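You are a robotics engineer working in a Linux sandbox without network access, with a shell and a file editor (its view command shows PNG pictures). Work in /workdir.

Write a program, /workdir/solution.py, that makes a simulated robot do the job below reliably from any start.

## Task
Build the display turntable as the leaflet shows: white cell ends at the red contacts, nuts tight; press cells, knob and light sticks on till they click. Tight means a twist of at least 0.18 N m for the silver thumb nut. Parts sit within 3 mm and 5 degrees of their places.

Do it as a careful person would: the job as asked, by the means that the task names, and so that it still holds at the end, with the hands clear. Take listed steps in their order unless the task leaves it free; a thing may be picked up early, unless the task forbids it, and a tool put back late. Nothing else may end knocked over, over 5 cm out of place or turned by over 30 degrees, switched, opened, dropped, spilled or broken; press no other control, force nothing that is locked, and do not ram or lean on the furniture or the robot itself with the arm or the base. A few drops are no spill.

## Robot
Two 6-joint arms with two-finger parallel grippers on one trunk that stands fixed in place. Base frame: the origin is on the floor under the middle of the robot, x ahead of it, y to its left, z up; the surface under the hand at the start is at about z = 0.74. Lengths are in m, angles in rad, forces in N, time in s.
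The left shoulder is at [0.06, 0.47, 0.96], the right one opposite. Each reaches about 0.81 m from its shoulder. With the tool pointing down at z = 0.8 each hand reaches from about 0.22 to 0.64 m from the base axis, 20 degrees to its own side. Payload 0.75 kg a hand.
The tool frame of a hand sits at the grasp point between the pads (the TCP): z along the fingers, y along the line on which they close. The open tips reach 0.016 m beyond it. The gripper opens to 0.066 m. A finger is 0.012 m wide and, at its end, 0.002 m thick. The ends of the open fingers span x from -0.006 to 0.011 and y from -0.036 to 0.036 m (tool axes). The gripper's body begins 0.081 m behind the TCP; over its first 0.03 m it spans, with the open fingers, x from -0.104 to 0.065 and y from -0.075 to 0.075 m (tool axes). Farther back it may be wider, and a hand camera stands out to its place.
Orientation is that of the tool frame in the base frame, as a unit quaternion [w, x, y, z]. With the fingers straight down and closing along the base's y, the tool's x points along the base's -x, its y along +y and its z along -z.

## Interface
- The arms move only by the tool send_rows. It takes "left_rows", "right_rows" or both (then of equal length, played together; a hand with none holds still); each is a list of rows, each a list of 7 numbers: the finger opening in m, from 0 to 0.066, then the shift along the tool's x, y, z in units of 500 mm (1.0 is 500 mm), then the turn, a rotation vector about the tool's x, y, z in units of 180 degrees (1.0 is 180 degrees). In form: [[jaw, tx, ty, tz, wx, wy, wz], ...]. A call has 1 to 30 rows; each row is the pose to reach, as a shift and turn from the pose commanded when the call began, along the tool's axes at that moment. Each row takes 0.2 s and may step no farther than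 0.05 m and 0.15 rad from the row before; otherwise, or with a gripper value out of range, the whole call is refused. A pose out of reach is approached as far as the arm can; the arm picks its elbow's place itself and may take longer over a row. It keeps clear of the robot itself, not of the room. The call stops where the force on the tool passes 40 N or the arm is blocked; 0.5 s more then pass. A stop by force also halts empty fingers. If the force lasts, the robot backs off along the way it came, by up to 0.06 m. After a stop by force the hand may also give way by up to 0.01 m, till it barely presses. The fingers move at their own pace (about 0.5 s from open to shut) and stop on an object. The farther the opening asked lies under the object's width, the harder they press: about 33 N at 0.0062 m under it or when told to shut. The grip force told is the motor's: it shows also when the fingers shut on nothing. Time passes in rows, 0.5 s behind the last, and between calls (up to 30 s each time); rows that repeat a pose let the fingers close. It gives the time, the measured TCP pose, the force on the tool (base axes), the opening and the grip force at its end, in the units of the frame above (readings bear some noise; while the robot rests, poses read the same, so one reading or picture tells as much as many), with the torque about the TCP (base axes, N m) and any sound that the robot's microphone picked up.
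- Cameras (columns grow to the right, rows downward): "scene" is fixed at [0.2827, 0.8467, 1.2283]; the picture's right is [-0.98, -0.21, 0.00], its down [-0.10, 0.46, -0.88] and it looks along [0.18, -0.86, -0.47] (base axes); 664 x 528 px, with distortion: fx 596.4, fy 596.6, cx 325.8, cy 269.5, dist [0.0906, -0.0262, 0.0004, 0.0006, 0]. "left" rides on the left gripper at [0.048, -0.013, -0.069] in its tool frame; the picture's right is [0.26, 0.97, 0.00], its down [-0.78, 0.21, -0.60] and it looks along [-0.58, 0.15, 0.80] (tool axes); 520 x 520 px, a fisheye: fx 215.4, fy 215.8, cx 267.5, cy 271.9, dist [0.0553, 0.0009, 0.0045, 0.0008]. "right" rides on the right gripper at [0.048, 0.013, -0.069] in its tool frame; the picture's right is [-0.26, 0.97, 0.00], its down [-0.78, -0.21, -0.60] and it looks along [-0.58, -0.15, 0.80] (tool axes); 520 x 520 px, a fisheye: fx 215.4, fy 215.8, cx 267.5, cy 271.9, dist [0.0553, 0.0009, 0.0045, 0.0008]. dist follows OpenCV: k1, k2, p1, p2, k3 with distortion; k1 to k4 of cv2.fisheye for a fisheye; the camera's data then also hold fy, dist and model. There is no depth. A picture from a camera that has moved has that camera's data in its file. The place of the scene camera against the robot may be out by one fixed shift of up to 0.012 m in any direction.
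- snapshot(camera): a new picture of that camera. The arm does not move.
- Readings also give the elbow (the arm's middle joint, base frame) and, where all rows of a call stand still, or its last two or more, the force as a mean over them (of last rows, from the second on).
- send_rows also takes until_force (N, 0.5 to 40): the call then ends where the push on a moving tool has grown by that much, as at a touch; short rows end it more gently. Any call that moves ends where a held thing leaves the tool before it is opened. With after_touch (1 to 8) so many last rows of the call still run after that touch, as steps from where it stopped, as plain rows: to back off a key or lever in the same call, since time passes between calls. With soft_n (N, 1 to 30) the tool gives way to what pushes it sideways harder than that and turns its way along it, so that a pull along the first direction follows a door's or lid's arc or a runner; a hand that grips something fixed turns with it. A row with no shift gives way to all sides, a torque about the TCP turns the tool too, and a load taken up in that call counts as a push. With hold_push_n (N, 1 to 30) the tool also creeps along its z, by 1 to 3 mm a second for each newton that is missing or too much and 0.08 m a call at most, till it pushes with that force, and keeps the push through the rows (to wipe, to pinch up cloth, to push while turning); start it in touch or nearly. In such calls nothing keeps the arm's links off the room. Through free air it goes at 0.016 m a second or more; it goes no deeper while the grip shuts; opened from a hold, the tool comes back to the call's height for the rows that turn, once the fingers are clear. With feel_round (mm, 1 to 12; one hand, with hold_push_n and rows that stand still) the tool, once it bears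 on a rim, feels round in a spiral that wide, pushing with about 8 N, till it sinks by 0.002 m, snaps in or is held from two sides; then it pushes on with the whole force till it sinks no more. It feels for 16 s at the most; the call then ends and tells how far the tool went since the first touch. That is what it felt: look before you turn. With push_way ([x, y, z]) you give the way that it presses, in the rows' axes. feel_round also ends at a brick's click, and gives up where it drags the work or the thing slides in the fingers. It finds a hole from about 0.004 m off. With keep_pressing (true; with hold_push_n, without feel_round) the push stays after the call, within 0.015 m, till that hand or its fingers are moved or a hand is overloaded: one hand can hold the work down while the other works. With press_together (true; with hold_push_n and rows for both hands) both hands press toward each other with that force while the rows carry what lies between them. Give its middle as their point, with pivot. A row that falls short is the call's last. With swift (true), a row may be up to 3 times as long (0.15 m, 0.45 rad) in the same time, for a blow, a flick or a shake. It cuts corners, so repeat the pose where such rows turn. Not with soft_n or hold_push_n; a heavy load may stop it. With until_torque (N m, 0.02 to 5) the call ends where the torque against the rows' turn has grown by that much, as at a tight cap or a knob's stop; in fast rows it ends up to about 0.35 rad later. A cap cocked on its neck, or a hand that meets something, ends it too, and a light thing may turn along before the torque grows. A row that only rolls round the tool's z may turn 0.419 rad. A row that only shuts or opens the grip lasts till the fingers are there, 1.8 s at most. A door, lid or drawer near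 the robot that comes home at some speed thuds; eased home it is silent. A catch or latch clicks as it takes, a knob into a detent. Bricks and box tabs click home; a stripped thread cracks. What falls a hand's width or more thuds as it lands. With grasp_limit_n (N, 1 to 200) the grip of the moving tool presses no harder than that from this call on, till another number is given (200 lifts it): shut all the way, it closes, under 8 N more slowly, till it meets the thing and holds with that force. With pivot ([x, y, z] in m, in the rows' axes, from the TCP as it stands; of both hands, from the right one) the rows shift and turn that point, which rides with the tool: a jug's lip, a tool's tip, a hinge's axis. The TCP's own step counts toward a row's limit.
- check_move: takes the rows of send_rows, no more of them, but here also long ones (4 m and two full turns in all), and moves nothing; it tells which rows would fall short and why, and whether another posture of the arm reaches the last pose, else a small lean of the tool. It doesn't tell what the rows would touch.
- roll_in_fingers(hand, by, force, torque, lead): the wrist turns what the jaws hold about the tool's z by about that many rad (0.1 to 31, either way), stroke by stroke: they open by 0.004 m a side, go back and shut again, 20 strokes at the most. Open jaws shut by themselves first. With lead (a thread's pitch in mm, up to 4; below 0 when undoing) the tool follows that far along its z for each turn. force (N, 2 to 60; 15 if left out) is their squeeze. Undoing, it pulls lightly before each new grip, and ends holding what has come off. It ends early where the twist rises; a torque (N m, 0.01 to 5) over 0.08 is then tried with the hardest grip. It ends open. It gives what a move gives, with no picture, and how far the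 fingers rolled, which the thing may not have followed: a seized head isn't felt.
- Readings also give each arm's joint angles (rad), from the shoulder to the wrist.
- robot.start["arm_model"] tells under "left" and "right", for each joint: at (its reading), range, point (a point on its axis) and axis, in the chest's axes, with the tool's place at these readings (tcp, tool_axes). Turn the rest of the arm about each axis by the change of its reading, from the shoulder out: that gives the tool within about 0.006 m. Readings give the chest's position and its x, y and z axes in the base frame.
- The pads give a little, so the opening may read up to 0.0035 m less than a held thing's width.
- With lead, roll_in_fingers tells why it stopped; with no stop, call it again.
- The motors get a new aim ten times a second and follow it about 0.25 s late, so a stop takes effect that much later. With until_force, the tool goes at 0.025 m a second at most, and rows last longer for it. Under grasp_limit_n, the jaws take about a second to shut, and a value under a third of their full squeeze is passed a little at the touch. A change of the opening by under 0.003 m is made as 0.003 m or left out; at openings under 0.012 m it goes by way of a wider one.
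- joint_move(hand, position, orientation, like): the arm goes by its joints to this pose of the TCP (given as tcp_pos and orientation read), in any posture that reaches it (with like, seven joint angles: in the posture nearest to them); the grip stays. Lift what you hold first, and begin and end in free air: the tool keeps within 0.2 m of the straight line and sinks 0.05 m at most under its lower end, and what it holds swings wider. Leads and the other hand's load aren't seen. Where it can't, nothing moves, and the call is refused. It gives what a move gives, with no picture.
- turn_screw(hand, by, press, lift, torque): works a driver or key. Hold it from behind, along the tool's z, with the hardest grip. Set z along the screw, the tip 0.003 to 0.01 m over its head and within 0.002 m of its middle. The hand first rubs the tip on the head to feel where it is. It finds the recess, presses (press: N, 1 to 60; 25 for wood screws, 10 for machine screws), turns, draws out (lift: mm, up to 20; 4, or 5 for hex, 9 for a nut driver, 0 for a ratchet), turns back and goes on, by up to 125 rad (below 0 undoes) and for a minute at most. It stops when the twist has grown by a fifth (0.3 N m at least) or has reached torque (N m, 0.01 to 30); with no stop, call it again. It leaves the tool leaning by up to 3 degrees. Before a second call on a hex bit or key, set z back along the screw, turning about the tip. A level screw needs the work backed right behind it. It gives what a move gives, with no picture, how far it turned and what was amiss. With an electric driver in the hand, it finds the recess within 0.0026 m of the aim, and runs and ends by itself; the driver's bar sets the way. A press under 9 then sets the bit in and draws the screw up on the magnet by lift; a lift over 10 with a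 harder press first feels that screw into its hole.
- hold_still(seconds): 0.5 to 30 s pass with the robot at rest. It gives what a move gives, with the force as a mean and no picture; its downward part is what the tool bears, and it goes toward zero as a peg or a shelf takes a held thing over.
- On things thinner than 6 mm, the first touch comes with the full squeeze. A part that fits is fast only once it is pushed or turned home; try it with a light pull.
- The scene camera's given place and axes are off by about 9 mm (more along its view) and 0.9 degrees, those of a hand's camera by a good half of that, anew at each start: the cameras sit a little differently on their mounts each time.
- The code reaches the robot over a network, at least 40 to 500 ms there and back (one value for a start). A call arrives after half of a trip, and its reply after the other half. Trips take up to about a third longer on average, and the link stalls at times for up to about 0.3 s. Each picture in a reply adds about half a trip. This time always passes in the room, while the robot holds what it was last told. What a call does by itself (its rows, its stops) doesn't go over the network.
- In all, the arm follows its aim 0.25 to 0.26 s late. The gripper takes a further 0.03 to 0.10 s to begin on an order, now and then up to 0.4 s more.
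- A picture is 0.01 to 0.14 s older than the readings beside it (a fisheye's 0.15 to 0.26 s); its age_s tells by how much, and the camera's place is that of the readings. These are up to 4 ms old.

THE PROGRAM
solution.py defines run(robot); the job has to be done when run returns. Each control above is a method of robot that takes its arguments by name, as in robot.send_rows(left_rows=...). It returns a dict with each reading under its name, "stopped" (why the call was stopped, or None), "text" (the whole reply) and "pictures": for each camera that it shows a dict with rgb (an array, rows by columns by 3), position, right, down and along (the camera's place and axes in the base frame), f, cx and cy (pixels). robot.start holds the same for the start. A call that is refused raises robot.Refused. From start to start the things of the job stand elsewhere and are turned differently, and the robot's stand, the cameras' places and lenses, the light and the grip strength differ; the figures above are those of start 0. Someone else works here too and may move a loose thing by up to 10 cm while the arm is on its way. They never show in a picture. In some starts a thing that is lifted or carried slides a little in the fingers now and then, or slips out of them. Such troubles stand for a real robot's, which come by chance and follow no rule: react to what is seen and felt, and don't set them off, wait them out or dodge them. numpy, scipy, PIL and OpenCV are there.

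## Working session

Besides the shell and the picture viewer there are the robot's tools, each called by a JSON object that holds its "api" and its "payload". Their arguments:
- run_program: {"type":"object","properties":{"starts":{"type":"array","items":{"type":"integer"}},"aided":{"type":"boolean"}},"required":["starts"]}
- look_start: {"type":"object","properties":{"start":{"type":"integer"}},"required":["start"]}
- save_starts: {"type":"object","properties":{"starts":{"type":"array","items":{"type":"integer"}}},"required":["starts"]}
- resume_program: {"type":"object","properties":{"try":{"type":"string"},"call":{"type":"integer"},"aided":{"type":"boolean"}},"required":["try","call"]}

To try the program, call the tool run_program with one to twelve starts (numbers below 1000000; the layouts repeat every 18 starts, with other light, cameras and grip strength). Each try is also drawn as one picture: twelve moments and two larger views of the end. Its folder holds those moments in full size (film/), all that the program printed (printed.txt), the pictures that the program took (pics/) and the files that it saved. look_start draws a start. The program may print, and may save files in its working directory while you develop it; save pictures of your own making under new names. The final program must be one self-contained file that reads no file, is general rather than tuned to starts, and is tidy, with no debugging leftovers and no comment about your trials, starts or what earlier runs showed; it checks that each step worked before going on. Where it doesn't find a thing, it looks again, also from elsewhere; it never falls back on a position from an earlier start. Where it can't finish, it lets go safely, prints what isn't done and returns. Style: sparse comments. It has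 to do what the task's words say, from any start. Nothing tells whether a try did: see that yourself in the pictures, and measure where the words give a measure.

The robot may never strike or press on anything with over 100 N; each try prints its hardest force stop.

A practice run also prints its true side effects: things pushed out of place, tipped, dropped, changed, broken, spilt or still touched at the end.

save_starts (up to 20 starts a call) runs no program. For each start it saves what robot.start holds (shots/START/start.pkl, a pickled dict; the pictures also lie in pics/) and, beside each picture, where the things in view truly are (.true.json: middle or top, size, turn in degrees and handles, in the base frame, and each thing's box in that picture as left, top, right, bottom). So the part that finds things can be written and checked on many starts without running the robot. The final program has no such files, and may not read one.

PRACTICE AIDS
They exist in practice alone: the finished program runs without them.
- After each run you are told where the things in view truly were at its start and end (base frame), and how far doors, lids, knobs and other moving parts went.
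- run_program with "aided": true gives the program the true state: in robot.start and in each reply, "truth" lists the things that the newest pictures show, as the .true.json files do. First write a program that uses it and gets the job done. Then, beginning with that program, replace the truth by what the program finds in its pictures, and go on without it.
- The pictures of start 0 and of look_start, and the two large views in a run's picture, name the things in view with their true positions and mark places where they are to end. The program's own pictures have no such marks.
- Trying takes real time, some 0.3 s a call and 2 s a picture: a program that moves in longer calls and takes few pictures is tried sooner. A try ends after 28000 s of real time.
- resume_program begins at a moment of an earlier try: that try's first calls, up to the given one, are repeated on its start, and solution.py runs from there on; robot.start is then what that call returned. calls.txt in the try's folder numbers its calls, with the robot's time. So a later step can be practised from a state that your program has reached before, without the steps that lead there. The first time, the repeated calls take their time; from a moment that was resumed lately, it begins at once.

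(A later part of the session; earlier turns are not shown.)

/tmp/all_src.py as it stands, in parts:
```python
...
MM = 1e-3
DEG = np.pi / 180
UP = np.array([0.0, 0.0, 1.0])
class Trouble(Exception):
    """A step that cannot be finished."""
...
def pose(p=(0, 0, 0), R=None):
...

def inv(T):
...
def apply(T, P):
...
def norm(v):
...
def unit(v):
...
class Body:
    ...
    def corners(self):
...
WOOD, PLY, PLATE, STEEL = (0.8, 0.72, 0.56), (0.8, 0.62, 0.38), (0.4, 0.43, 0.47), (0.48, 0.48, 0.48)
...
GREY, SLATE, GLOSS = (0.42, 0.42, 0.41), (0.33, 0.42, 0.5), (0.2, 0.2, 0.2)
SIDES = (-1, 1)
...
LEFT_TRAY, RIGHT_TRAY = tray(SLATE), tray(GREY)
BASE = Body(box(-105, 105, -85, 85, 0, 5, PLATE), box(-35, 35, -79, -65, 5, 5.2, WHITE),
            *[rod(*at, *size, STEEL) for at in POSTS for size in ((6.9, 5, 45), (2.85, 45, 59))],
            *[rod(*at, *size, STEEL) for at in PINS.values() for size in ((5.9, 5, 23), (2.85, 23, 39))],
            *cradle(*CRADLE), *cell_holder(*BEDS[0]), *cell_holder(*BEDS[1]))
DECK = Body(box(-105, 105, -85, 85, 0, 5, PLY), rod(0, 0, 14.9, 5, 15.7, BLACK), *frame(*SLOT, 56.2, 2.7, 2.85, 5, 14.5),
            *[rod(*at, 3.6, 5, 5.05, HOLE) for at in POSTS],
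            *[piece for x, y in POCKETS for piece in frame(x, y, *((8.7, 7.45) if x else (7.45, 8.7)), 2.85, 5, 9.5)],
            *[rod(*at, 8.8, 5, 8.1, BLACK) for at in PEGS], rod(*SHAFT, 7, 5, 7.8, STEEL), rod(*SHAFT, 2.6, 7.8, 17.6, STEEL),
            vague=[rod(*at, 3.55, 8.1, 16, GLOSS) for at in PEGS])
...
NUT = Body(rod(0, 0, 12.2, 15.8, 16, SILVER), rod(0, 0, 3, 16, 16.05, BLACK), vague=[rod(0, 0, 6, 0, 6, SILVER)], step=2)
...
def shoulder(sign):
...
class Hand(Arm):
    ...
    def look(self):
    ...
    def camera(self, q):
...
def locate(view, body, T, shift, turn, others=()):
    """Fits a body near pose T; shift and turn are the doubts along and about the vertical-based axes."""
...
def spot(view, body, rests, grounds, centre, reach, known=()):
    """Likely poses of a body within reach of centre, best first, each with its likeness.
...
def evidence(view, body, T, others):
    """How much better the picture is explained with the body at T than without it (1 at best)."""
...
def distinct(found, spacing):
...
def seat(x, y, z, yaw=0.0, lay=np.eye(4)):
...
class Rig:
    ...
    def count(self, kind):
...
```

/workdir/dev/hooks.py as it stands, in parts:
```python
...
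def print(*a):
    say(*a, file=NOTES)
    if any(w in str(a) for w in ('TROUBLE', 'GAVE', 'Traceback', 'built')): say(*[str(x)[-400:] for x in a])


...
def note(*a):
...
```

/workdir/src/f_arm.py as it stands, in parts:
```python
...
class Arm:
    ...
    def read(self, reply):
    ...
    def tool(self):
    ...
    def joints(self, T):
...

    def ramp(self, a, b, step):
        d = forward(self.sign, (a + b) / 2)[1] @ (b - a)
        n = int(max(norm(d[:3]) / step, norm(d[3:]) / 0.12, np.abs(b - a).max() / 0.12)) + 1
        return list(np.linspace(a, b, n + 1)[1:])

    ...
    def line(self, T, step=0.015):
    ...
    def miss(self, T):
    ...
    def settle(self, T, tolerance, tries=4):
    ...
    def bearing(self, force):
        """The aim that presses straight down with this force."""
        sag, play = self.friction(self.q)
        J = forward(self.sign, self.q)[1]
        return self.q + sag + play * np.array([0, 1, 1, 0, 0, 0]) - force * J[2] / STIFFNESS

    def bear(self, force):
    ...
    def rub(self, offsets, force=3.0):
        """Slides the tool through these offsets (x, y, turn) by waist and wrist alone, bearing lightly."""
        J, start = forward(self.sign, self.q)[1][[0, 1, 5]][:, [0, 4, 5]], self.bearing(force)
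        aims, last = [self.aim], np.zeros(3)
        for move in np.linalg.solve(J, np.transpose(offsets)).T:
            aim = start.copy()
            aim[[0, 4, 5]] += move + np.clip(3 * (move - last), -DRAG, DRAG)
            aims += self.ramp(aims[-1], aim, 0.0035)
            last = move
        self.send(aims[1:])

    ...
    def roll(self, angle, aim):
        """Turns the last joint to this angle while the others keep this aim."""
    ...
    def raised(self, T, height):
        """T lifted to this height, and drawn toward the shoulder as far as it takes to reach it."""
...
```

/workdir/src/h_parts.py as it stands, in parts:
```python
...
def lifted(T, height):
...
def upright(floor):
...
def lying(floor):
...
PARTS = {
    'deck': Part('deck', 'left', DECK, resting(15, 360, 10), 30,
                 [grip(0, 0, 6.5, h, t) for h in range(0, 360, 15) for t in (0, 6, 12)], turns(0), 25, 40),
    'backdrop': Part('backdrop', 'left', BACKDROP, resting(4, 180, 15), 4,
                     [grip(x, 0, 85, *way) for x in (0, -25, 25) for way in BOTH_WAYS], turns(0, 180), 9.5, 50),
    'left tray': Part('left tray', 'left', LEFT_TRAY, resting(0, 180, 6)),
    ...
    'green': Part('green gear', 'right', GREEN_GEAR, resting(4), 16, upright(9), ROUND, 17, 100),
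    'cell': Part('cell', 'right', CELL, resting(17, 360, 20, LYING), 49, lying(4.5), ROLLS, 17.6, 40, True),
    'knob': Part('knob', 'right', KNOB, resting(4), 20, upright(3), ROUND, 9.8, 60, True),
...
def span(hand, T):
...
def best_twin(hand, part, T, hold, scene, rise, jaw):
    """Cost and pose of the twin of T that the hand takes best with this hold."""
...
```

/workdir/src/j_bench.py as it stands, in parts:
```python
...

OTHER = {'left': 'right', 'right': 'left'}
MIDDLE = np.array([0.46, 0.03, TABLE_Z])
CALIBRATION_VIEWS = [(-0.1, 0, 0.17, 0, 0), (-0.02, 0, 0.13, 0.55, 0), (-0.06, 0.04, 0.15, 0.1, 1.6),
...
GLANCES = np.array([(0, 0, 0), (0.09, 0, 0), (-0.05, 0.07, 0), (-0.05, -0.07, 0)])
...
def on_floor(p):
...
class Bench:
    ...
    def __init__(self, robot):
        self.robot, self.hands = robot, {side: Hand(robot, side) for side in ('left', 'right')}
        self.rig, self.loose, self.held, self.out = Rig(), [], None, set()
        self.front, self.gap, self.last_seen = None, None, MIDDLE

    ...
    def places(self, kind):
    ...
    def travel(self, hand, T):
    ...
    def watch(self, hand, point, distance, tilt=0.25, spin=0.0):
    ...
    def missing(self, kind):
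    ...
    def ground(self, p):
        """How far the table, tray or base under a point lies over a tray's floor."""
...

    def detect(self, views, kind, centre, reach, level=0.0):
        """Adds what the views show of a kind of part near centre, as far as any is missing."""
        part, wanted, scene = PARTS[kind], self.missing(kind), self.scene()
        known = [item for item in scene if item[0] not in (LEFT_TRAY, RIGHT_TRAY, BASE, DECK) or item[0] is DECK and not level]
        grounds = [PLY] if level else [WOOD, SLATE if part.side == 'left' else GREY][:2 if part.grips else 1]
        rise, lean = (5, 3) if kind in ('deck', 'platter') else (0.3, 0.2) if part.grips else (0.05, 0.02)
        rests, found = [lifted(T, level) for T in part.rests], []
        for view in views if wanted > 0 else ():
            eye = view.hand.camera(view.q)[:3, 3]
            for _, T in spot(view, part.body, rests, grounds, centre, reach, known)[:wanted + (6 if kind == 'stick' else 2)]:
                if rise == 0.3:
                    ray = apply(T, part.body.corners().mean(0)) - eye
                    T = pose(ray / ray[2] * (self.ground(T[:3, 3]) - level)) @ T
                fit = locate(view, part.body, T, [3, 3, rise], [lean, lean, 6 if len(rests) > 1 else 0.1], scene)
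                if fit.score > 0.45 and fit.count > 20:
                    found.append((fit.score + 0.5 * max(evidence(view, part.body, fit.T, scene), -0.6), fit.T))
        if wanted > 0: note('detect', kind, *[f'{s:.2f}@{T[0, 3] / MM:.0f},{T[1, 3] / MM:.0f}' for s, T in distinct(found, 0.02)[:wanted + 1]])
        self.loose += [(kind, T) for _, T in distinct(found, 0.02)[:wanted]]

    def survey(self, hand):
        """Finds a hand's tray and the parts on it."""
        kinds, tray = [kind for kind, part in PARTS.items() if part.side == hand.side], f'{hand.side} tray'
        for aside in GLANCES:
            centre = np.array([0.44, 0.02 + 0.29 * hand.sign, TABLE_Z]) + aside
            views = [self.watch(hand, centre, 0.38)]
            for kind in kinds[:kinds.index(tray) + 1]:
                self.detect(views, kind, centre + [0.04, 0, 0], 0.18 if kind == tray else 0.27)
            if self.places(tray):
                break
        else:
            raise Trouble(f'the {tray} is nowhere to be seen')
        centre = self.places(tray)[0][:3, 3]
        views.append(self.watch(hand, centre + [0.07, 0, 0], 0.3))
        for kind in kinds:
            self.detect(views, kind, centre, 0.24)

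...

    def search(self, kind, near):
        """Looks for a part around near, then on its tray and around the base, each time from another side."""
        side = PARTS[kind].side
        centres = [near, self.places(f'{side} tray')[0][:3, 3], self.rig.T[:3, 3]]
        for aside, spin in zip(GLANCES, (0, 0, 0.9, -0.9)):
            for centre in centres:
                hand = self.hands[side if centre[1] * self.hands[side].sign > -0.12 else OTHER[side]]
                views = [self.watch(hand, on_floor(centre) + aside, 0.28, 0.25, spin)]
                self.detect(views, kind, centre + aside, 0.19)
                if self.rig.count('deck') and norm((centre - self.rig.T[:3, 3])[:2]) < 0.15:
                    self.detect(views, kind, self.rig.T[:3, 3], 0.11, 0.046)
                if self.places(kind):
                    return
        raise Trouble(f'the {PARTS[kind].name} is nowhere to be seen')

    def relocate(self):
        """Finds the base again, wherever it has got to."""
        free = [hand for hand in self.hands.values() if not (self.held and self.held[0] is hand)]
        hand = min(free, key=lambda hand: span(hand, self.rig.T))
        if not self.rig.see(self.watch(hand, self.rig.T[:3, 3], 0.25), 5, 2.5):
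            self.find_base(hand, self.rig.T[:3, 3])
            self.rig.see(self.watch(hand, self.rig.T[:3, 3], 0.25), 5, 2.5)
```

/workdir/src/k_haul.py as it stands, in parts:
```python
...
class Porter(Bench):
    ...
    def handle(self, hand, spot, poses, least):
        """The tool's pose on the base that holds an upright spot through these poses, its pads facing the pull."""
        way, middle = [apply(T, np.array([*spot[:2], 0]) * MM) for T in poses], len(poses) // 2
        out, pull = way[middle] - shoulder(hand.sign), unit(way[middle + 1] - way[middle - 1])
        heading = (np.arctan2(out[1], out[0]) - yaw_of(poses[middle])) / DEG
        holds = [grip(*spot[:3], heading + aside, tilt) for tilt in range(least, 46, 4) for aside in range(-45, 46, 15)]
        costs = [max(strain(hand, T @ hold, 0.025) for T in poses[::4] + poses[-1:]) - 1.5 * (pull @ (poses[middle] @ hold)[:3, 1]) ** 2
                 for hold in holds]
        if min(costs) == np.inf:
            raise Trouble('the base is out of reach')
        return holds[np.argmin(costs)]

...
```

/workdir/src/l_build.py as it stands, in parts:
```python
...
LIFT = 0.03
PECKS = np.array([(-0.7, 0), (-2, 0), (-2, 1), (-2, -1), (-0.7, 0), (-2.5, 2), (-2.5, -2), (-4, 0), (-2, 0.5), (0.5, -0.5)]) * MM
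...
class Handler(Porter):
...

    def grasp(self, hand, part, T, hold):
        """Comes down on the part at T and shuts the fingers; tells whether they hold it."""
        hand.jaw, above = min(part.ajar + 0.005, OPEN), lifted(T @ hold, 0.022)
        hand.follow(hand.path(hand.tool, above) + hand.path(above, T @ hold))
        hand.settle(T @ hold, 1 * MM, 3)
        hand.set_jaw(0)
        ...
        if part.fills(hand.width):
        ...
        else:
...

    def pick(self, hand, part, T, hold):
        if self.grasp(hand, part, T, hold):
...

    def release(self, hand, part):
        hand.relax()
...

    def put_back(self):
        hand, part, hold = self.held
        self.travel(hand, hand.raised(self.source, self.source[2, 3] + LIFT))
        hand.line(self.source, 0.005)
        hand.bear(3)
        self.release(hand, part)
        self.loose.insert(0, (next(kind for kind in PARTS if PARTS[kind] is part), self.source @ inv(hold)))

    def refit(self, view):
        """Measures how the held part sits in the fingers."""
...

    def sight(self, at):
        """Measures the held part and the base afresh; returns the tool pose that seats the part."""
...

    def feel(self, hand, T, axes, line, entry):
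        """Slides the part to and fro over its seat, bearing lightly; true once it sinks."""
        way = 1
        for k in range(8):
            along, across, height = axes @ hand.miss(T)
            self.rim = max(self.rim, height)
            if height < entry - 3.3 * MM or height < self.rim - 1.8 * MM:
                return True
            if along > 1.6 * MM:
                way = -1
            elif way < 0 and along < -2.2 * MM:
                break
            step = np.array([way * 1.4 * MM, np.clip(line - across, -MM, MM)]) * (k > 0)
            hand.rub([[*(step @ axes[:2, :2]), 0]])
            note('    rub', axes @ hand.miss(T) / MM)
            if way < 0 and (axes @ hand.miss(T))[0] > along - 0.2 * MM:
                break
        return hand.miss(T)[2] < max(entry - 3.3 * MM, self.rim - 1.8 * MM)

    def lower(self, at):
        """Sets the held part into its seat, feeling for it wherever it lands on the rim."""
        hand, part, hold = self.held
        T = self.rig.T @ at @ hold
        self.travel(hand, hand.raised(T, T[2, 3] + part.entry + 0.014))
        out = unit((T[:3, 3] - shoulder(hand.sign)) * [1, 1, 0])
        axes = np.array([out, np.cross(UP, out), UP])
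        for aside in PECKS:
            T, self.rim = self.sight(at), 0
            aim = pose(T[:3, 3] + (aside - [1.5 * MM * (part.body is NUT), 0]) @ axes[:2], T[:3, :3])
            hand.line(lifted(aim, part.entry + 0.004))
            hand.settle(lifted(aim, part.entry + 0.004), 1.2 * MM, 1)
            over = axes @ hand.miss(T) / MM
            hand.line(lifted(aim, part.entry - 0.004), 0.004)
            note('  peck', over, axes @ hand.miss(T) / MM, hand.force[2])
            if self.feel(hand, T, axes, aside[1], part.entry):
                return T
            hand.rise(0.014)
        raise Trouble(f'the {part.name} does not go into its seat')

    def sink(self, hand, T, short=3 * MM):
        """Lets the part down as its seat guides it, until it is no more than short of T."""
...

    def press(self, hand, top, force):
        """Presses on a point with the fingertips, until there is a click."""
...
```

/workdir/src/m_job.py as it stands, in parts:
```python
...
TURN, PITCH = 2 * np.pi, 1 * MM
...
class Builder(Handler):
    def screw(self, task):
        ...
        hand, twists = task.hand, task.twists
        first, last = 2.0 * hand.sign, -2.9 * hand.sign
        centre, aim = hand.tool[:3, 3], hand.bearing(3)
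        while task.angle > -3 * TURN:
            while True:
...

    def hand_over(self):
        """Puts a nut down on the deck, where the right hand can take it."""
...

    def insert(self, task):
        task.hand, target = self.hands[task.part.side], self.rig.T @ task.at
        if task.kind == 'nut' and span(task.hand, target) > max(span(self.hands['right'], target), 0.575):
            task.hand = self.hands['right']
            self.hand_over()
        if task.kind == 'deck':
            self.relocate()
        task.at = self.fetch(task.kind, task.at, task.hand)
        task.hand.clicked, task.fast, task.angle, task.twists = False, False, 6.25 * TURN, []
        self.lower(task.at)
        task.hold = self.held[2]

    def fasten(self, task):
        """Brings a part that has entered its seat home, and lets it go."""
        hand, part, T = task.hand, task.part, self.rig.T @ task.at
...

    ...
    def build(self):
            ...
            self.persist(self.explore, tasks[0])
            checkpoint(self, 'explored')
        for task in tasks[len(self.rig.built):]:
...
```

```bash
cd /workdir && python3 - <<'E'
def sub(f,a,b,n=1):
    s=open(f).read(); assert s.count(a)>=1,(f,a); open(f,'w').write(s.replace(a,b) if n==0 else s.replace(a,b,n))
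def between(f,a,b,new):
    s=open(f).read(); i=s.index(a); j=s.index(b,i) if b else len(s); open(f,'w').write(s[:i]+new+s[j:])
A='src/f_arm.py'
sub(A,"def ramp(self, a, b, step):","def ramp(self, a, b, step, swing=0.12):")
sub(A,"norm(d[3:]) / 0.12, np.abs(b - a).max() / 0.12)) + 1","norm(d[3:]) / swing, np.abs(b - a).max() / 0.12)) + 1")
sub(A,'"""The aim that presses straight down with this force."""','"""The aim that presses straight down with this force, or pulls up with a negative one."""')
sub(A,"play * np.array([0, 1, 1, 0, 0, 0]) - force","play * np.sign(force) * np.array([0, 1, 1, 0, 0, 0]) - force")
sub(A,"aims += self.ramp(aims[-1], aim, 0.0035)","aims += self.ramp(aims[-1], aim, 0.0035, 0.015)")
sub('src/h_parts.py',"49, lying(4.5)","49, lying(6.5)")
B='src/j_bench.py'
between(B,"    def detect(self","    def survey(self",'''    def detect(self, views, kind, centre, reach, level=0.0):
        """Scored poses of what the views show of a missing kind of part near centre, this far over the trays."""
        part, wanted, scene = PARTS[kind], self.missing(kind), self.scene()
        known = [item for item in scene if item[0] not in (LEFT_TRAY, RIGHT_TRAY, BASE, DECK) or item[0] is DECK and not level]
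        grounds = [PLY] if level else [WOOD, SLATE if part.side == 'left' else GREY][:2 if part.grips else 1]
        rise, lean = (5, 3) if kind in ('deck', 'platter') else (0.3, 0.2) if part.grips else (0.05, 0.02)
        rests, found = [lifted(T, level) for T in part.rests], []
        for view in views if wanted > 0 else ():
            eye = view.hand.camera(view.q)[:3, 3]
            for _, T in spot(view, part.body, rests, grounds, centre, reach, known)[:wanted + (6 if kind == 'stick' else 2)]:
                if rise == 0.3:
                    ray = apply(T, part.body.corners().mean(0)) - eye
                    T = pose(ray / ray[2] * (self.ground(T[:3, 3]) - level)) @ T
                fit = locate(view, part.body, T, [3, 3, rise], [lean, lean, 6 if len(rests) > 1 else 0.1], scene)
                if fit.score > 0.45 and fit.count > 20:
                    doubt = 0.3 * sum(norm((fit.T - other)[:2, 3]) < 0.02 for other in self.rejected)
                    found.append((fit.score + 0.5 * max(evidence(view, part.body, fit.T, scene), -0.6) - doubt, fit.T))
        return found

    def adopt(self, kind, found):
        if found: note('found', kind, *[f'{s:.2f}@{T[0, 3] / MM:.0f},{T[1, 3] / MM:.0f}' for s, T in distinct(found, 0.02)[:self.missing(kind) + 1]])
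        self.loose += [(kind, T) for _, T in distinct(found, 0.02)[:self.missing(kind)]]

''')
sub(B,"self.detect(views, kind, centre + [0.04, 0, 0], 0.18 if kind == tray else 0.27)","self.adopt(kind, self.detect(views, kind, centre + [0.04, 0, 0], 0.18 if kind == tray else 0.27))")
sub(B,"            self.detect(views, kind, centre, 0.24)","            self.adopt(kind, self.detect(views, kind, centre, 0.24))")
between(B,"    def search(self, kind, near)","    def relocate(self",'''    def search(self, kind, near):
        """Looks for a part around near, then on its tray and around the base, each time from another side."""
        base, found = self.rig.T[:3, 3], []
        for aside, spin in zip(GLANCES, (0, 0, 0.9, -0.9)):
            for centre in near + aside, self.places(f'{PARTS[kind].side} tray')[0][:3, 3] + aside, base + aside:
                views = [self.watch(self.hands['left' if centre[1] > 0 else 'right'], on_floor(centre), 0.28, 0.25, spin)]
                found += self.detect(views, kind, centre, 0.19)
                if self.rig.count('deck') and norm((centre - base)[:2]) < 0.15:
                    found += self.detect(views, kind, base, 0.11, 0.046)
                if any(score > 0.85 for score, _ in found):
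                    return self.adopt(kind, found)
            if any(score > 0.5 for score, _ in found):
                break
        if not found:
            raise Trouble(f'the {PARTS[kind].name} is nowhere to be seen')
        self.adopt(kind, found)

''')
sub(B,"OTHER = {'left': 'right', 'right': 'left'}\n","")
sub(B,"self.front, self.gap, self.last_seen = None, None, MIDDLE","self.front, self.gap, self.last_seen, self.rejected = None, None, MIDDLE, []")
L='src/l_build.py'
between(L,"PECKS =","    def grasp(",'''PECKS = np.array([(-0.7, 0), (-1.5, 0), (-1.5, -1.3), (-1.5, 1.3), (-0.7, 0), (-2, -2.4), (-2, 2.4), (-3.5, 0), (-1.5, 0.6), (0.5, -0.6)]) * MM
WIGGLE = np.array([(0, 0, 50), (0, 0, -50), (0, 0, 0), (0.7, 0, 0), (0, 0.7, 0), (-0.7, 0, 0), (0, -0.7, 0), (0, 0, 0)]) * 1e-3
HAND_OVER = [seat(x, y, 50) for x, y in [(a * i, b * j) for a, b in ((48, 42), (68, 32)) for i in SIDES for j in SIDES] + [(-45, -62), (0, -68)]]
ROLL_LIMIT = 2.9


class Handler(Porter):
    """Takes parts up, feels them into their seats and lets them go."""

    def choose(self, hands, part, grips, T, target):
        """The first hand and its best hold that suit both the pick at T and the seat at target, with the twins of both poses."""
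        best, scene = (np.inf, None, None, None, None), self.scene()
        for hand in hands:
            for hold in grips if best[0] == np.inf else ():
                first, source = best_twin(hand, part, T, hold, scene, 0.025, part.ajar + 0.005)
                if first < best[0]:
                    second, goal = best_twin(hand, part, target, hold, scene, part.entry + 0.012, part.ajar)
                    best = min(best, (first + second, hand, hold, source, goal), key=lambda option: option[0])
        return best[1:]

    def fetch(self, kind, at, hands, grips):
        """Picks up a part of this kind; returns the twin of its seat that suits the hold."""
        part = PARTS[kind]
        for _ in range(6):
            if not self.places(kind):
                self.search(kind, self.last_seen)
            guess = self.places(kind)[0]
            hand, hold, T, goal = self.choose(hands, part, grips, guess, self.rig.T @ at)
            if not hand and len(hands) == 1:
                self.hand_over(kind, hands[0])
                continue
            self.loose = [item for item in self.loose if item[1] is not guess]
            if not hand:
                note('no hold', part.name, guess[:3, 3] / MM)
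                self.rejected.append(guess)
                continue
            self.travel(hand, hand.raised(T @ hold, (T @ hold)[2, 3] + 0.035))
            rise, lean = (2.5, 3) if kind in ('deck', 'platter') else (1, 1)
            found = locate(hand.look(), part.body, T, [4, 4, rise], [lean, lean, 5 if len(part.rests) > 1 else 0.1], self.scene())
            note('pick', part.name, found.score, found.count, (found.T - T)[:3, 3] / MM, 'lean', np.arccos(-(T @ hold)[2, 2]) / DEG, hand.side)
            self.last_seen = T[:3, 3]
            if found.score < 0.4:
                self.rejected.append(guess)
                self.search(kind, self.last_seen)
            elif self.grasp(hand, part, found.T, hold):
                self.source = kind, hand.tool
                hand.rise(LIFT)
                return inv(self.rig.T) @ goal
        raise Trouble(f'the {part.name} cannot be picked up')

    def hand_over(self, kind, taker):
        """Puts a nut down on the deck, where this hand can take it from straight above."""
        giver = next(hand for hand in self.hands.values() if hand is not taker)
        at = min(HAND_OVER, key=lambda at: max(span(taker, self.rig.T @ at), span(giver, self.rig.T @ at) - 0.06))
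        at = self.fetch(kind, at, [giver, taker], upright(4))
        hand, part, hold = self.held
        self.travel(hand, lifted(self.rig.T @ at @ hold, 0.02))
        T = self.sight(at)
        hand.line(T, 0.005)
        self.sink(hand, T)
        self.release(hand, part)
        self.loose.insert(0, (kind, self.rig.T @ at))

''')
between(L,"    def pick(self","    def release(","")
between(L,"    def put_back(","    def refit(",'''    def put_back(self):
        (hand, part, hold), (kind, T) = self.held, self.source
        self.travel(hand, hand.raised(T, T[2, 3] + LIFT))
        hand.line(T, 0.005)
        hand.bear(3)
        self.release(hand, part)
        self.loose.insert(0, (kind, T @ inv(hold)))

''')
between(L,"    def feel(","    def press(",'''    def feel(self, hand, T, axes, line, entry):
        """Slides the part out and back over its seat, bearing lightly; tells whether it has sunk, stuck or slid."""
        way, rim, stalls, last = 1, 0, 0, np.inf
        for k in range(10):
            along, across, height = axes @ hand.miss(T)
            rim, stalls, last = max(rim, height), (stalls + 1) * (k > 1 and abs(along - last) < 0.25 * MM), along
            if height < max(entry - 3.3 * MM, rim - 1.6 * MM):
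                return 'sunk'
            if stalls > 1:
                return 'stuck'
            if way < 0 and along < -2.2 * MM:
                break
            way = -1 if along > 1.6 * MM else way
            step = np.array([way * (1.4 + 0.7 * stalls) * MM, np.clip(line - across, -MM, MM)]) * (k > 0)
            hand.rub([[*(step @ axes[:2, :2]), 0]], 2.5)
            note('    rub', axes @ hand.miss(T) / MM)
        return 'slid'

    def caught(self, hand):
        """Gives the nut its first turn and tries it with a light pull."""
        hand.roll(-ROLL_LIMIT * hand.sign, hand.bearing(3))
        height = hand.tool[2, 3]
        hand.bear(-5)
        note('  pull', (hand.tool[2, 3] - height) / MM, hand.force)
        return hand.tool[2, 3] - height < 1.5 * MM

    def lower(self, at):
        """Sets the held part into its seat, feeling for it wherever it lands on the rim."""
        hand, part, hold = self.held
        T, nut = self.rig.T @ at @ hold, part.body is NUT
        self.travel(hand, hand.raised(T, T[2, 3] + part.entry + 0.014))
        out = unit((T[:3, 3] - shoulder(hand.sign)) * [1, 1, 0])
        axes = np.array([out, np.cross(UP, out), UP])
        for aside in PECKS:
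            T = self.sight(at)
            aim = pose(T[:3, 3] + (aside - [1.3 * MM * nut, 0]) @ axes[:2], T[:3, :3])
            hand.line(lifted(aim, part.entry + 0.004))
            hand.settle(lifted(aim, part.entry + 0.004), 1.2 * MM, 1)
            over = axes @ hand.miss(T) / MM
            hand.line(lifted(aim, part.entry - 0.004), 0.004)
            note('  peck', over, axes @ hand.miss(T) / MM, hand.force[2])
            felt = self.feel(hand, T, axes, aside[1], part.entry)
            if felt != 'slid' and self.caught(hand) if nut else felt == 'sunk':
                return T
            hand.rise(max(part.entry + 0.014 - hand.miss(T)[2], 0.003))
        raise Trouble(f'the {part.name} does not go into its seat')

    def sink(self, hand, T, short=3 * MM):
        """Lets the part down as its seat guides it, until it is no more than short of T."""
        stalls = 0
        while hand.miss(T)[2] > 1 * MM:
            height = hand.miss(T)[2]
            if height > 2.5 * MM:
                hand.line(lifted(hand.tool, -min(height, 6 * MM)), 0.005)
            for force in (4, 6, 8):
                if hand.miss(T)[2] > max(height - 2 * MM, 1 * MM):
                    hand.bear(force)
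            note('    sink', hand.miss(T) / MM, hand.force[2])
            if hand.miss(T)[2] > height - 1 * MM:
                if hand.miss(T)[2] < short:
                    return
                stalls += 1
                if stalls > 4:
                    raise Trouble(f'the {self.held[1].name} sticks on the way down')
                hand.rub(WIGGLE * stalls, 4)
                note('  wiggle', hand.miss(T) / MM)

''')
J='src/m_job.py'
between(J,"    def hand_over(","    def fasten(",'''    def insert(self, task):
        left, right = self.hands.values()
        hands, target = sorted([left, right], key=lambda hand: hand.side != task.part.side), self.rig.T @ task.at
        if task.kind == 'nut':
            hands = [right if span(left, target) > max(span(right, target), 0.575) else left]
        if task.kind == 'deck':
            self.relocate()
        task.at = self.fetch(task.kind, task.at, hands, task.part.grips)
        hand = task.hand = self.held[0]
        hand.clicked, task.fast, task.twists = False, False, []
        T = self.lower(task.at)
        task.hold, task.angle = self.held[2], 6.25 * TURN - abs(hand.q[5] - hand.joints(T)[5])

''')
sub(J,"first, last = 2.0 * hand.sign, -2.9 * hand.sign","first, last = 2.0 * hand.sign, -ROLL_LIMIT * hand.sign")
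sub(J,"        centre, aim = hand.tool[:3, 3], hand.bearing(3)\n","        hand.bear(3)\n        centre, aim = hand.tool[:3, 3], hand.aim\n")
E
cat > dev/sm.py <<'E'
"""sm.py RUNDIR... : one line a step"""
import sys,re,glob
for d in [x for a in sys.argv[1:] for x in sorted(glob.glob(f'/workdir/runs/{a}*'))]:
    L=open(d+'/notes.txt').read().split('\n'); out=[]; cur=[]; pk=rb=0
    print('#####',d.split('/')[-1])
    for l in L:
        w=l.split()
        if not w: continue
        b=' '.join(w[1:])
        if b.startswith('peck'): pk+=1
        elif b.startswith('rub'): rb+=1
        elif b.startswith('pick'):
            m=re.search(r'([\d.]+) \d+ \[.*lean (\S+)',b)
            if float(m[1])<0.55 or 'right' in b and 'nut' in b: cur.append(f'pick{m[1]}')
            if float(m[2])>20: cur.append(f'lean{m[2]}')
        elif b.startswith('pull'): cur.append('pull'+w[2])
        elif b.startswith('tight'): cur.append(f"tight {float(w[2]):.2f} b{w[3]} "+b[b.index('['):].replace('.0',''))
        elif b.startswith('wiggle'): cur.append('wig')
        elif b.startswith('bear'): cur.append('press'+w[2])
        elif b.startswith('handle'): cur.append('h')
        elif b.startswith('in hand'):
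            v=[abs(float(x)) for x in re.findall(r'-?[\d.]+',b[b.index('['):])]
            if float(w[3])<0.47 or max(v[:3])>3 or max(v[3:])>4: cur.append(f'inhand{w[3]}/{max(v[:3])}/{max(v[3:])}')
        elif b.startswith('base'):
            v=[abs(float(x)) for x in re.findall(r'-?[\d.]+',b[b.index('['):])]
            if float(w[2])<0.55 or max(v)>4: cur.append(f'base{w[2]}/{max(v)}')
        elif b.startswith('check'):
            v=[abs(float(x)) for x in re.findall(r'-?[\d.]+',b[b.index('['):])]
            if float(w[2])<0.5 or max(v[:3])>2.6 or max(v[3:])>2.2: cur.append('check'+b[5:])
        elif b.startswith('found') and out: cur.append(b)
        elif b.startswith(('TROUBLE','no hold')) : cur.append(w[0]+' '+b[:70].upper())
        elif w[0][0]=='#' and 'snap' not in b and 'heard' in b or 'out of reach' in b: cur.append(l.strip()[:70])
        elif w[0]=='==' and ('done' in b or 'explored' in b):
            out.append(f"{w[-1]}@{w[1]}:"+(f" {pk}p{rb}r" if pk>1 or rb>2 else '')+' '+' '.join(cur)); cur=[]; pk=rb=0
        elif w[0] in('GAVE','built','Traceback') or 'Error' in l: cur.append(l[:150])
    print(' |'.join(o.rstrip() for o in out),'|',f'{pk}p{rb}r',' '.join(cur)[:1200])
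E
dev/mk.sh dev/x6.py
```

```text
(no output)
```

{"api": "run_program", "payload": {"starts": [3,4,5,6], "aided": true}}

```text
start 3: the program ran to its end; ended at 1477 s after 932 calls; force stops 0; side effects: none; picture: runs/042_start3/film.png
truly, at the start (base frame, m): turntable base middle [0.398, 0.08, 0.77], turned -39.0 degrees; gear motor middle [0.417, -0.203, 0.757], turned 98.0 degrees; green gear middle [0.461, -0.117, 0.754], turned -89.0 degrees; blue gear middle [0.386, -0.118, 0.754], turned -89.0 degrees; orange gear middle [0.544, -0.115, 0.768], turned -89.0 degrees; plywood deck middle [0.452, 0.368, 0.763], turned -89.0 degrees; red wheel middle [0.285, 0.454, 0.751], turned -89.0 degrees; red wheel middle [0.287, 0.394, 0.751], turned -89.0 degrees; red wheel middle [0.288, 0.334, 0.751], turned -89.0 degrees; red wheel middle [0.289, 0.274, 0.751], turned -89.0 degrees; round platter middle [0.54, -0.242, 0.767], turned -101.0 degrees; green backdrop middle [0.57, 0.37, 0.794], turned -89.0 degrees; round cell middle [0.305, -0.152, 0.757], turned -89.0 degrees; round cell middle [0.307, -0.252, 0.757], turned -89.0 degrees; silver thumb nut middle [0.33, 0.455, 0.752], turned -89.0 degrees; silver thumb nut middle [0.332, 0.395, 0.752], turned -89.0 degrees
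truly, at the end (base frame, m): turntable base middle [0.322, 0.084, 0.77], turned -115.0 degrees; gear motor middle [0.29, 0.025, 0.759], turned -25.0 degrees; green gear middle [0.336, 0.014, 0.774], turned -100.0 degrees; plywood deck middle [0.322, 0.085, 0.794], turned -115.0 degrees; red wheel middle [0.304, 0.045, 0.798], turned 155.0 degrees; round platter middle [0.322, 0.084, 0.817], turned -67.0 degrees; green backdrop middle [0.389, 0.053, 0.841], turned -115.0 degrees; silver thumb nut middle [0.422, 0.137, 0.799], turned -174.0 degrees; silver thumb nut middle [0.299, 0.194, 0.799], turned -160.0 degrees; silver thumb nut middle [0.223, 0.031, 0.799], turned -177.0 degrees; silver thumb nut middle [0.346, -0.026, 0.799], turned -162.0 degrees; speed knob middle [0.241, 0.078, 0.803], turned -93.0 degrees; light stick middle [0.361, 0.163, 0.826], turned -99.0 degrees; light stick middle [0.284, 0.005, 0.825], turned -114.0 degrees; deck tray middle [0.422, 0.366, 0.753], turned -89.0 degrees; gear tray middle [0.427, -0.2, 0.747], turned -89.0 degrees
608@974 TROUBLE the base has moved
built 20 backdrop [0, 0]

start 4: the program ran to its end; ended at 1909 s after 1104 calls; force stops 0; side effects: none; picture: runs/042_start4/film.png
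truly, at the start (base frame, m): turntable base middle [0.508, 0.022, 0.77], turned -178.0 degrees; gear motor middle [0.49, -0.343, 0.757], turned -145.0 degrees; green gear middle [0.521, -0.219, 0.754], turned -90.0 degrees; blue gear middle [0.446, -0.219, 0.754], turned -90.0 degrees; orange gear middle [0.604, -0.218, 0.768], turned -90.0 degrees; plywood deck middle [0.505, 0.265, 0.763], turned -90.0 degrees; red wheel middle [0.34, 0.355, 0.751], turned -90.0 degrees; red wheel middle [0.34, 0.295, 0.751], turned -90.0 degrees; red wheel middle [0.34, 0.235, 0.751], turned -90.0 degrees; red wheel middle [0.34, 0.175, 0.751], turned -90.0 degrees; round platter middle [0.662, -0.373, 0.763], turned -155.0 degrees; green backdrop middle [0.623, 0.265, 0.794], turned -90.0 degrees; round cell middle [0.366, -0.253, 0.757], turned -90.0 degrees; round cell middle [0.366, -0.353, 0.757], turned -90.0 degrees; silver thumb nut middle [0.385, 0.355, 0.752], turned -90.0 degrees; silver thumb nut middle [0.385, 0.295, 0.752], turned -90.0 degrees
truly, at the end (base frame, m): turntable base middle [0.36, 0.028, 0.77], turned 176.0 degrees; green gear middle [0.299, -0.01, 0.774], turned -64.0 degrees; plywood deck middle [0.359, 0.029, 0.794], turned 176.0 degrees; round platter middle [0.36, 0.028, 0.817], turned -103.0 degrees; green backdrop middle [0.353, -0.045, 0.846], turned -3.0 degrees; silver thumb nut middle [0.455, 0.089, 0.799], turned -140.0 degrees; silver thumb nut middle [0.445, -0.046, 0.799], turned -174.0 degrees; silver thumb nut middle [0.275, 0.102, 0.799], turned -149.0 degrees; silver thumb nut middle [0.265, -0.033, 0.799], turned -139.0 degrees; speed knob middle [0.324, 0.102, 0.803], turned 96.0 degrees; light stick middle [0.271,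 0.035, 0.825], turned -132.0 degrees; light stick middle [0.191, 0.065, 0.055], turned 19.0 degrees; gear tray middle [0.488, -0.301, 0.747], turned -89.0 degrees; deck tray middle [0.475, 0.264, 0.753], turned -90.0 degrees
270@477 TROUBLE stopped in row 6 (left hand): the held thing left the tool; the commanded pose is now the measured one
854@1489 TROUBLE the light stick is not home yet
971@1699 TROUBLE the backdrop is not home yet
993@1731 TROUBLE the backdrop is not home yet
1014@1763 TROUBLE the backdrop is not home yet
1030@1788 TROUBLE the backdrop is not home yet
1047@1814 TROUBLE the backdrop is not home yet
1063@1839 TROUBLE the backdrop is not home yet
1079@1864 TROUBLE the backdrop is not home yet
1096@1890 TROUBLE the backdrop is not home yet
GAVE UP the backdrop is not home yet
built 19 backdrop [6, 6]

start 5: the program ran to its end; ended at 647 s after 435 calls; force stops 0; side effects: tt base is still touched; picture: runs/042_start5/film.png
truly, at the start (base frame, m): turntable base middle [0.509, 0.034, 0.77], turned 20.0 degrees; gear motor middle [0.551, -0.254, 0.757], turned -179.0 degrees; green gear middle [0.585, -0.17, 0.754], turned -92.0 degrees; blue gear middle [0.51, -0.168, 0.754], turned -92.0 degrees; orange gear middle [0.668, -0.173, 0.768], turned -92.0 degrees; plywood deck middle [0.555, 0.315, 0.763], turned -90.0 degrees; red wheel middle [0.39, 0.405, 0.751], turned -90.0 degrees; red wheel middle [0.39, 0.345, 0.751], turned -90.0 degrees; red wheel middle [0.39, 0.285, 0.751], turned -90.0 degrees; red wheel middle [0.39, 0.225, 0.751], turned -90.0 degrees; round platter middle [0.69, -0.32, 0.765], turned -117.0 degrees; green backdrop middle [0.673, 0.315, 0.794], turned -90.0 degrees; round cell middle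 [0.428, -0.198, 0.757], turned -92.0 degrees; round cell middle [0.424, -0.298, 0.757], turned -92.0 degrees; silver thumb nut middle [0.435, 0.405, 0.752], turned -90.0 degrees; silver thumb nut middle [0.435, 0.345, 0.752], turned -90.0 degrees
truly, at the end (base frame, m): turntable base middle [0.32, 0.014, 0.769], turned -43.0 degrees; gear motor middle [0.366, -0.035, 0.759], turned 47.0 degrees; green gear middle [0.585, -0.17, 0.754], turned -92.0 degrees; blue gear middle [0.51, -0.168, 0.754], turned -92.0 degrees; orange gear middle [0.668, -0.173, 0.768], turned -92.0 degrees; plywood deck middle [0.555, 0.315, 0.763], turned -90.0 degrees; red wheel middle [0.39, 0.405, 0.751], turned -90.0 degrees; red wheel middle [0.39, 0.345, 0.751], turned -90.0 degrees; red wheel middle [0.39, 0.285, 0.751], turned -90.0 degrees; red wheel middle [0.39, 0.225, 0.751], turned -90.0 degrees; round platter middle [0.69, -0.32, 0.765], turned -117.0 degrees; green backdrop middle [0.673, 0.315, 0.794], turned -90.0 degrees; round cell middle [0.255, 0.044, 0.762], turned -44.0 degrees; round cell middle [0.285, 0.076, 0.761], turned -43.0 degrees; silver thumb nut middle [0.435, 0.405, 0.752], turned -90.0 degrees; silver thumb nut middle [0.435, 0.345, 0.752], turned -90.0 degrees
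238@374 TROUBLE stopped in row 5 (left hand): the arm was blocked; the commanded pose is now the measured one
273@421 TROUBLE stopped in row 4 (left hand): the arm was blocked; the commanded pose is now the measured one
300@460 TROUBLE stopped in row 3 (left hand): the arm was blocked; the commanded pose is now the measured one
327@499 TROUBLE stopped in row 3 (left hand): the arm was blocked; the commanded pose is now the measured one
355@538 TROUBLE stopped in row 3 (left hand): the arm was blocked; the commanded pose is now the measured one
381@572 TROUBLE stopped in row 1 (left hand): the arm was blocked; the commanded pose is now the measured one
408@609 TROUBLE stopped in row 4 (left hand): the arm was blocked; the commanded pose is now the measured one
434@644 TROUBLE stopped in row 3 (left hand): the arm was blocked; the commanded pose is now the measured one
GAVE UP stopped in row 3 (left hand): the arm was blocked; the commanded pose is now the measured one

start 6: the program ran to its end; ended at 2495 s after 1738 calls; force stops 1, the hardest at 47 N; side effects: none; picture: runs/042_start6/film.png
truly, at the start (base frame, m): turntable base middle [0.489, 0.081, 0.77], turned -160.0 degrees; gear motor middle [0.437, -0.19, 0.757], turned -83.0 degrees; green gear middle [0.525, -0.115, 0.754], turned -91.0 degrees; blue gear middle [0.45, -0.114, 0.754], turned -91.0 degrees; orange gear middle [0.608, -0.116, 0.768], turned -91.0 degrees; plywood deck middle [0.505, 0.365, 0.763], turned -90.0 degrees; red wheel middle [0.34, 0.455, 0.751], turned -90.0 degrees; red wheel middle [0.34, 0.395, 0.751], turned -90.0 degrees; red wheel middle [0.34, 0.335, 0.751], turned -90.0 degrees; red wheel middle [0.34, 0.275, 0.751], turned -90.0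 degrees; round platter middle [0.662, -0.268, 0.763], turned 34.0 degrees; green backdrop middle [0.623, 0.365, 0.794], turned -90.0 degrees; round cell middle [0.369, -0.146, 0.757], turned -91.0 degrees; round cell middle [0.368, -0.246, 0.757], turned -91.0 degrees; silver thumb nut middle [0.385, 0.455, 0.752], turned -90.0 degrees; silver thumb nut middle [0.385, 0.395, 0.752], turned -90.0 degrees
truly, at the end (base frame, m): turntable base middle [0.397, 0.084, 0.77], turned 157.0 degrees; gear motor middle [0.336, 0.114, 0.759], turned -113.0 degrees; orange gear middle [0.396, 0.084, 0.788], turned -61.0 degrees; plywood deck middle [0.397, 0.085, 0.794], turned 157.0 degrees; red wheel middle [0.412, 0.452, 0.751], turned -80.0 degrees; red wheel middle [0.422, 0.393, 0.751], turned -80.0 degrees; red wheel middle [0.433, 0.333, 0.751], turned -80.0 degrees; red wheel middle [0.444, 0.274, 0.751], turned -80.0 degrees; round platter middle [0.662, -0.268, 0.763], turned 34.0 degrees; green backdrop middle [0.707, 0.413, 0.794], turned -80.0 degrees; silver thumb nut middle [0.506, 0.112, 0.799], turned -133.0 degrees; silver thumb nut middle [0.337, 0.065, 0.799], turned -46.0 degrees; silver thumb nut middle [0.47, 0.339, 0.752], turned -91.0 degrees; silver thumb nut middle [0.476, 0.279, 0.752], turned -98.0 degrees; speed knob middle [0.489, -0.298, 0.752], turned 106.0 degrees; light stick middle [0.685, 0.512, 0.775], turned -73.0 degrees
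142@248 TROUBLE stopped in row 5 (right hand): the held thing left the tool; the commanded pose is now the measured one
526@894 TROUBLE the orange gear cannot be picked up
796@1265 TROUBLE stopped in row 6 (left hand): the force on the tool passed its limit at 47 N (the readings are from after the stop); the commanded pose is now the measured one
1036@1611 TROUBLE the thumb nut cannot be picked up
1139@1738 TROUBLE the thumb nut cannot be picked up
1239@1864 TROUBLE the thumb nut cannot be picked up
1339@1988 TROUBLE the thumb nut cannot be picked up
1434@2107 TROUBLE the thumb nut cannot be picked up
1531@2228 TROUBLE the thumb nut cannot be picked up
1631@2353 TROUBLE the thumb nut cannot be picked up
1730@2477 TROUBLE the thumb nut cannot be picked up
GAVE UP the thumb nut cannot be picked up
built 8 backdrop [0, 0]
```

```bash
cd /workdir && python3 dev/sm.py 042
```

```text
##### 042_start3
explored@64: |0@127: h h h |1@181: h h |2@206: |3@268: h h pick0.353 found orange 1.14@543,-116 pick0.509 inhand0.386/1.9/0.6 inhand0.389/1.9/1.0 |4@287: |5@307: |6@331: inhand0.793/0.2/6.8 |7@408: 1p3r pull0.417 tight 0.08 b0.11 [12 17 16 17 26 45] |8@482: 1p3r pull1.29 tight 0.11 b0.1 [10 21 13 28 37 47] |9@571: 1p3r pull0.208 tight -0.06 b0.09 [10 16 17 27 35 46] |10@716: 2p6r pick0.932 pull2.11 608@974 TROUBLE THE BASE HAS MOVED pull0.292 tight -0.09 b0.09 [10 9 11 22 33 45] |11@736: |12@756: |13@775: |14@796: |15@819: |16@841: |17@870: check 0.772 104 [-0.3 0.2 0.6] [0.1 4.1 -0.0] |18@902: |19@923: | 0p0r built 20 backdrop [0, 0]
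##### 042_start4
explored@61: |0@106: h |1@131: |2@156: |3@215: h h pick0.354 found orange 1.13@604,-223 pick0.545 inhand0.441/0.9/0.1 |4@235: |5@259: base0.52/0.2 |6@304: #270 send_rows: heard: thud | stopped in row 6 (left hand): the held t 270@477 TROUBLE STOPPED IN ROW 6 (LEFT HAND): THE HELD THING LEFT THE TOOL; TH found deck 1.37@508,260 inhand0.725/0.5/6.6 |7@381: 1p3r inhand0.667/1.6/6.5 pull-0.115 tight -0.02 b0.06 [9 16 18 28 31 44] |8@488: 1p5r pick0.947 pull1.5 tight 0.04 b0.1 [14 13 26 29 37 46] |9@562: pull0.177 tight 0.12 b0.07 [10 9 20 24 30 42] |10@647: 1p3r pull0.0915 tight -0.11 b0.11 [8 25 35 15 17 44] |11@668: |12@687: |13@705: |14@722: |15@750: |16@769: inhand0.435/0.8/0.5 inhand0.437/0.8/0.5 |17@803: 1p4r check 0.794 107 [0.8 -0.8 -0.9] [-0.0 3.8 -0.0] |18@938: 2p7r lean28 press12 press18 press24 press30 #846 send_rows: heard: thud check 0.168 115 [-0.4 0.7 -2.2] [-0.7 -0.1 -0.0] check 0.165 94 [0.2 -0.9 0.5] [-0.0 0.4 -0.0] check 0.211 90 [0.4 -0.7 0.3] [0.6 0.4 -0.0] 854@1489 TROUBLE THE LIGHT STICK IS NOT HOME YET found stick 0.73@669,313 0.34@321,101 pick0 found stick 0.98@481,-16 0.39@320,101 891@1556 NO HOLD LIGHT STICK [480.6 -15.6 740.0] found stick 1.17@453,14 0.74@480,-15 #915 send_rows: heard: pop inhand0.828/3.1/1.1 | 1p0r inhand0.66/3.9/1.2 wig wig check 0.788 115 [0.1 0.8 0.1] [-0.1 2.9 -0.1] 971@1699 TROUBLE THE BACKDROP IS NOT HOME YET check 0.824 125 [-0.2 -0.1 -0.1] [-0.4 2.9 -0.0] 993@1731 TROUBLE THE BACKDROP IS NOT HOME YET check 0.855 113 [1.0 1.3 1.8] [0.3 3.8 0.2] 1014@1763 TROUBLE THE BACKDROP IS NOT HOME YET check 0.85 114 [1.1 1.3 1.6] [0.4 4.0 0.0] 1030@1788 TROUBLE THE BACKDROP IS NOT HOME YET check 0.903 108 [0.8 1.0 1.8] [0.3 4.1 0.0] 1047@1814 TROUBLE THE BACKDROP IS NOT HOME YET check 0.892 110 [0.8 0.3 1.3] [0.1 4.2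 0.1] 1063@1839 TROUBLE THE BACKDROP IS NOT HOME YET check 0.874 109 [0.8 0.7 1.7] [0.3 4.0 0.1] 1079@1864 TROUBLE THE BACKDROP IS NOT HOME YET check 0.897 108 [0.7 1.1 1.5] [0.3 4.2 0.1] 1096@1890 TROUBLE THE BACKDROP IS NOT HOME YET GAVE UP the backdrop is not home yet built 19 backdrop [6, 6]
##### 042_start5
explored@58: |0@147: h h h h h |1@200: h h |2@224: | 0p0r h h 238@374 TROUBLE STOPPED IN ROW 5 (LEFT HAND): THE ARM WAS BLOCKED; THE COMMAND h h 273@421 TROUBLE STOPPED IN ROW 4 (LEFT HAND): THE ARM WAS BLOCKED; THE COMMAND h h 300@460 TROUBLE STOPPED IN ROW 3 (LEFT HAND): THE ARM WAS BLOCKED; THE COMMAND h h 327@499 TROUBLE STOPPED IN ROW 3 (LEFT HAND): THE ARM WAS BLOCKED; THE COMMAND h h 355@538 TROUBLE STOPPED IN ROW 3 (LEFT HAND): THE ARM WAS BLOCKED; THE COMMAND h h 381@572 TROUBLE STOPPED IN ROW 1 (LEFT HAND): THE ARM WAS BLOCKED; THE COMMAND h h 408@609 TROUBLE STOPPED IN ROW 4 (LEFT HAND): THE ARM WAS BLOCKED; THE COMMAND h h 434@644 TROUBLE STOPPED IN ROW 3 (LEFT HAND): THE ARM WAS BLOCKED; THE COMMAND GAVE UP stopped in row 3 (left hand): the arm was blocked; the commanded pose is now the measured one
##### 042_start6
explored@58: |0@103: h |1@214: h h #119 send_rows: right hand out of reach, approached as far as the arm  #120 send_rows: right hand out of reach, approached as far as the arm  h h 142@248 TROUBLE STOPPED IN ROW 5 (RIGHT HAND): THE HELD THING LEFT THE TOOL; T h h |2@242: |3@703: h h #263 send_rows: left hand out of reach, approached as far as the arm c #264 send_rows: left hand out of reach, approached as far as the arm c h h h h h h h h h h h h h h lean24 found orange 1.29@608,-116 found orange 1.30@608,-115 found orange 1.29@607,-115 found orange 1.31@607,-115 found orange 1.26@607,-115 526@894 TROUBLE THE ORANGE GEAR CANNOT BE PICKED UP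 h h h h h h h h found orange 1.13@607,-116 |4@725: |5@749: |6@833: #764 send_rows: left hand out of reach, approached as far as the arm c #766 send_rows: left hand out of reach, approached as far as the arm c #769 send_rows: left hand out of reach, approached as far as the arm c #772 send_rows: left hand out of reach, approached as far as the arm c #773 send_rows: left hand out of reach, approached as far as the arm c #776 send_rows: left hand out of reach, approached as far as the arm c #779 send_rows: left hand out of reach, approached as far as the arm c #782 send_rows: left hand out of reach, approached as far as the arm c #785 send_rows: left hand out of reach, approached as far as the arm c #788 send_rows: left hand out of reach, approached as far as the arm c #792 send_rows: left hand out of reach, approached as far as the arm c #793 send_rows: left hand out of reach, approached as far as the arm c 796@1265 TROUBLE STOPPED IN ROW 6 (LEFT HAND): THE FORCE ON THE TOOL PASSED ITS found deck 1.19@582,443 inhand0.712/0.8/6.8 |7@937: 1p3r pick0.187 found nut 1.38@451,461 1.32@466,343 pick0.0667 found nut 1.37@462,402 1.29@467,342 pick0.0667 found nut 1.36@468,341 1.35@473,282 pick0.0675 found nut 1.33@473,281 pull1.2 tight -0.08 b0.08 [8 10 10 14 29 44] | 0p0r 1036@1611 TROUBLE THE THUMB NUT CANNOT BE PICKED UP 1139@1738 TROUBLE THE THUMB NUT CANNOT BE PICKED UP 1239@1864 TROUBLE THE THUMB NUT CANNOT BE PICKED UP 1339@1988 TROUBLE THE THUMB NUT CANNOT BE PICKED UP 1434@2107 TROUBLE THE THUMB NUT CANNOT BE PICKED UP inhand0.892/3.1/2.5 1531@2228 TROUBLE THE THUMB NUT CANNOT BE PICKED UP 1631@2353 TROUBLE THE THUMB NUT CANNOT BE PICKED UP 1730@2477 TROUBLE THE THUMB NUT CANNOT BE PICKED UP GAVE UP the thumb nut cannot be picked up built 8 backdrop [0, 0]
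```

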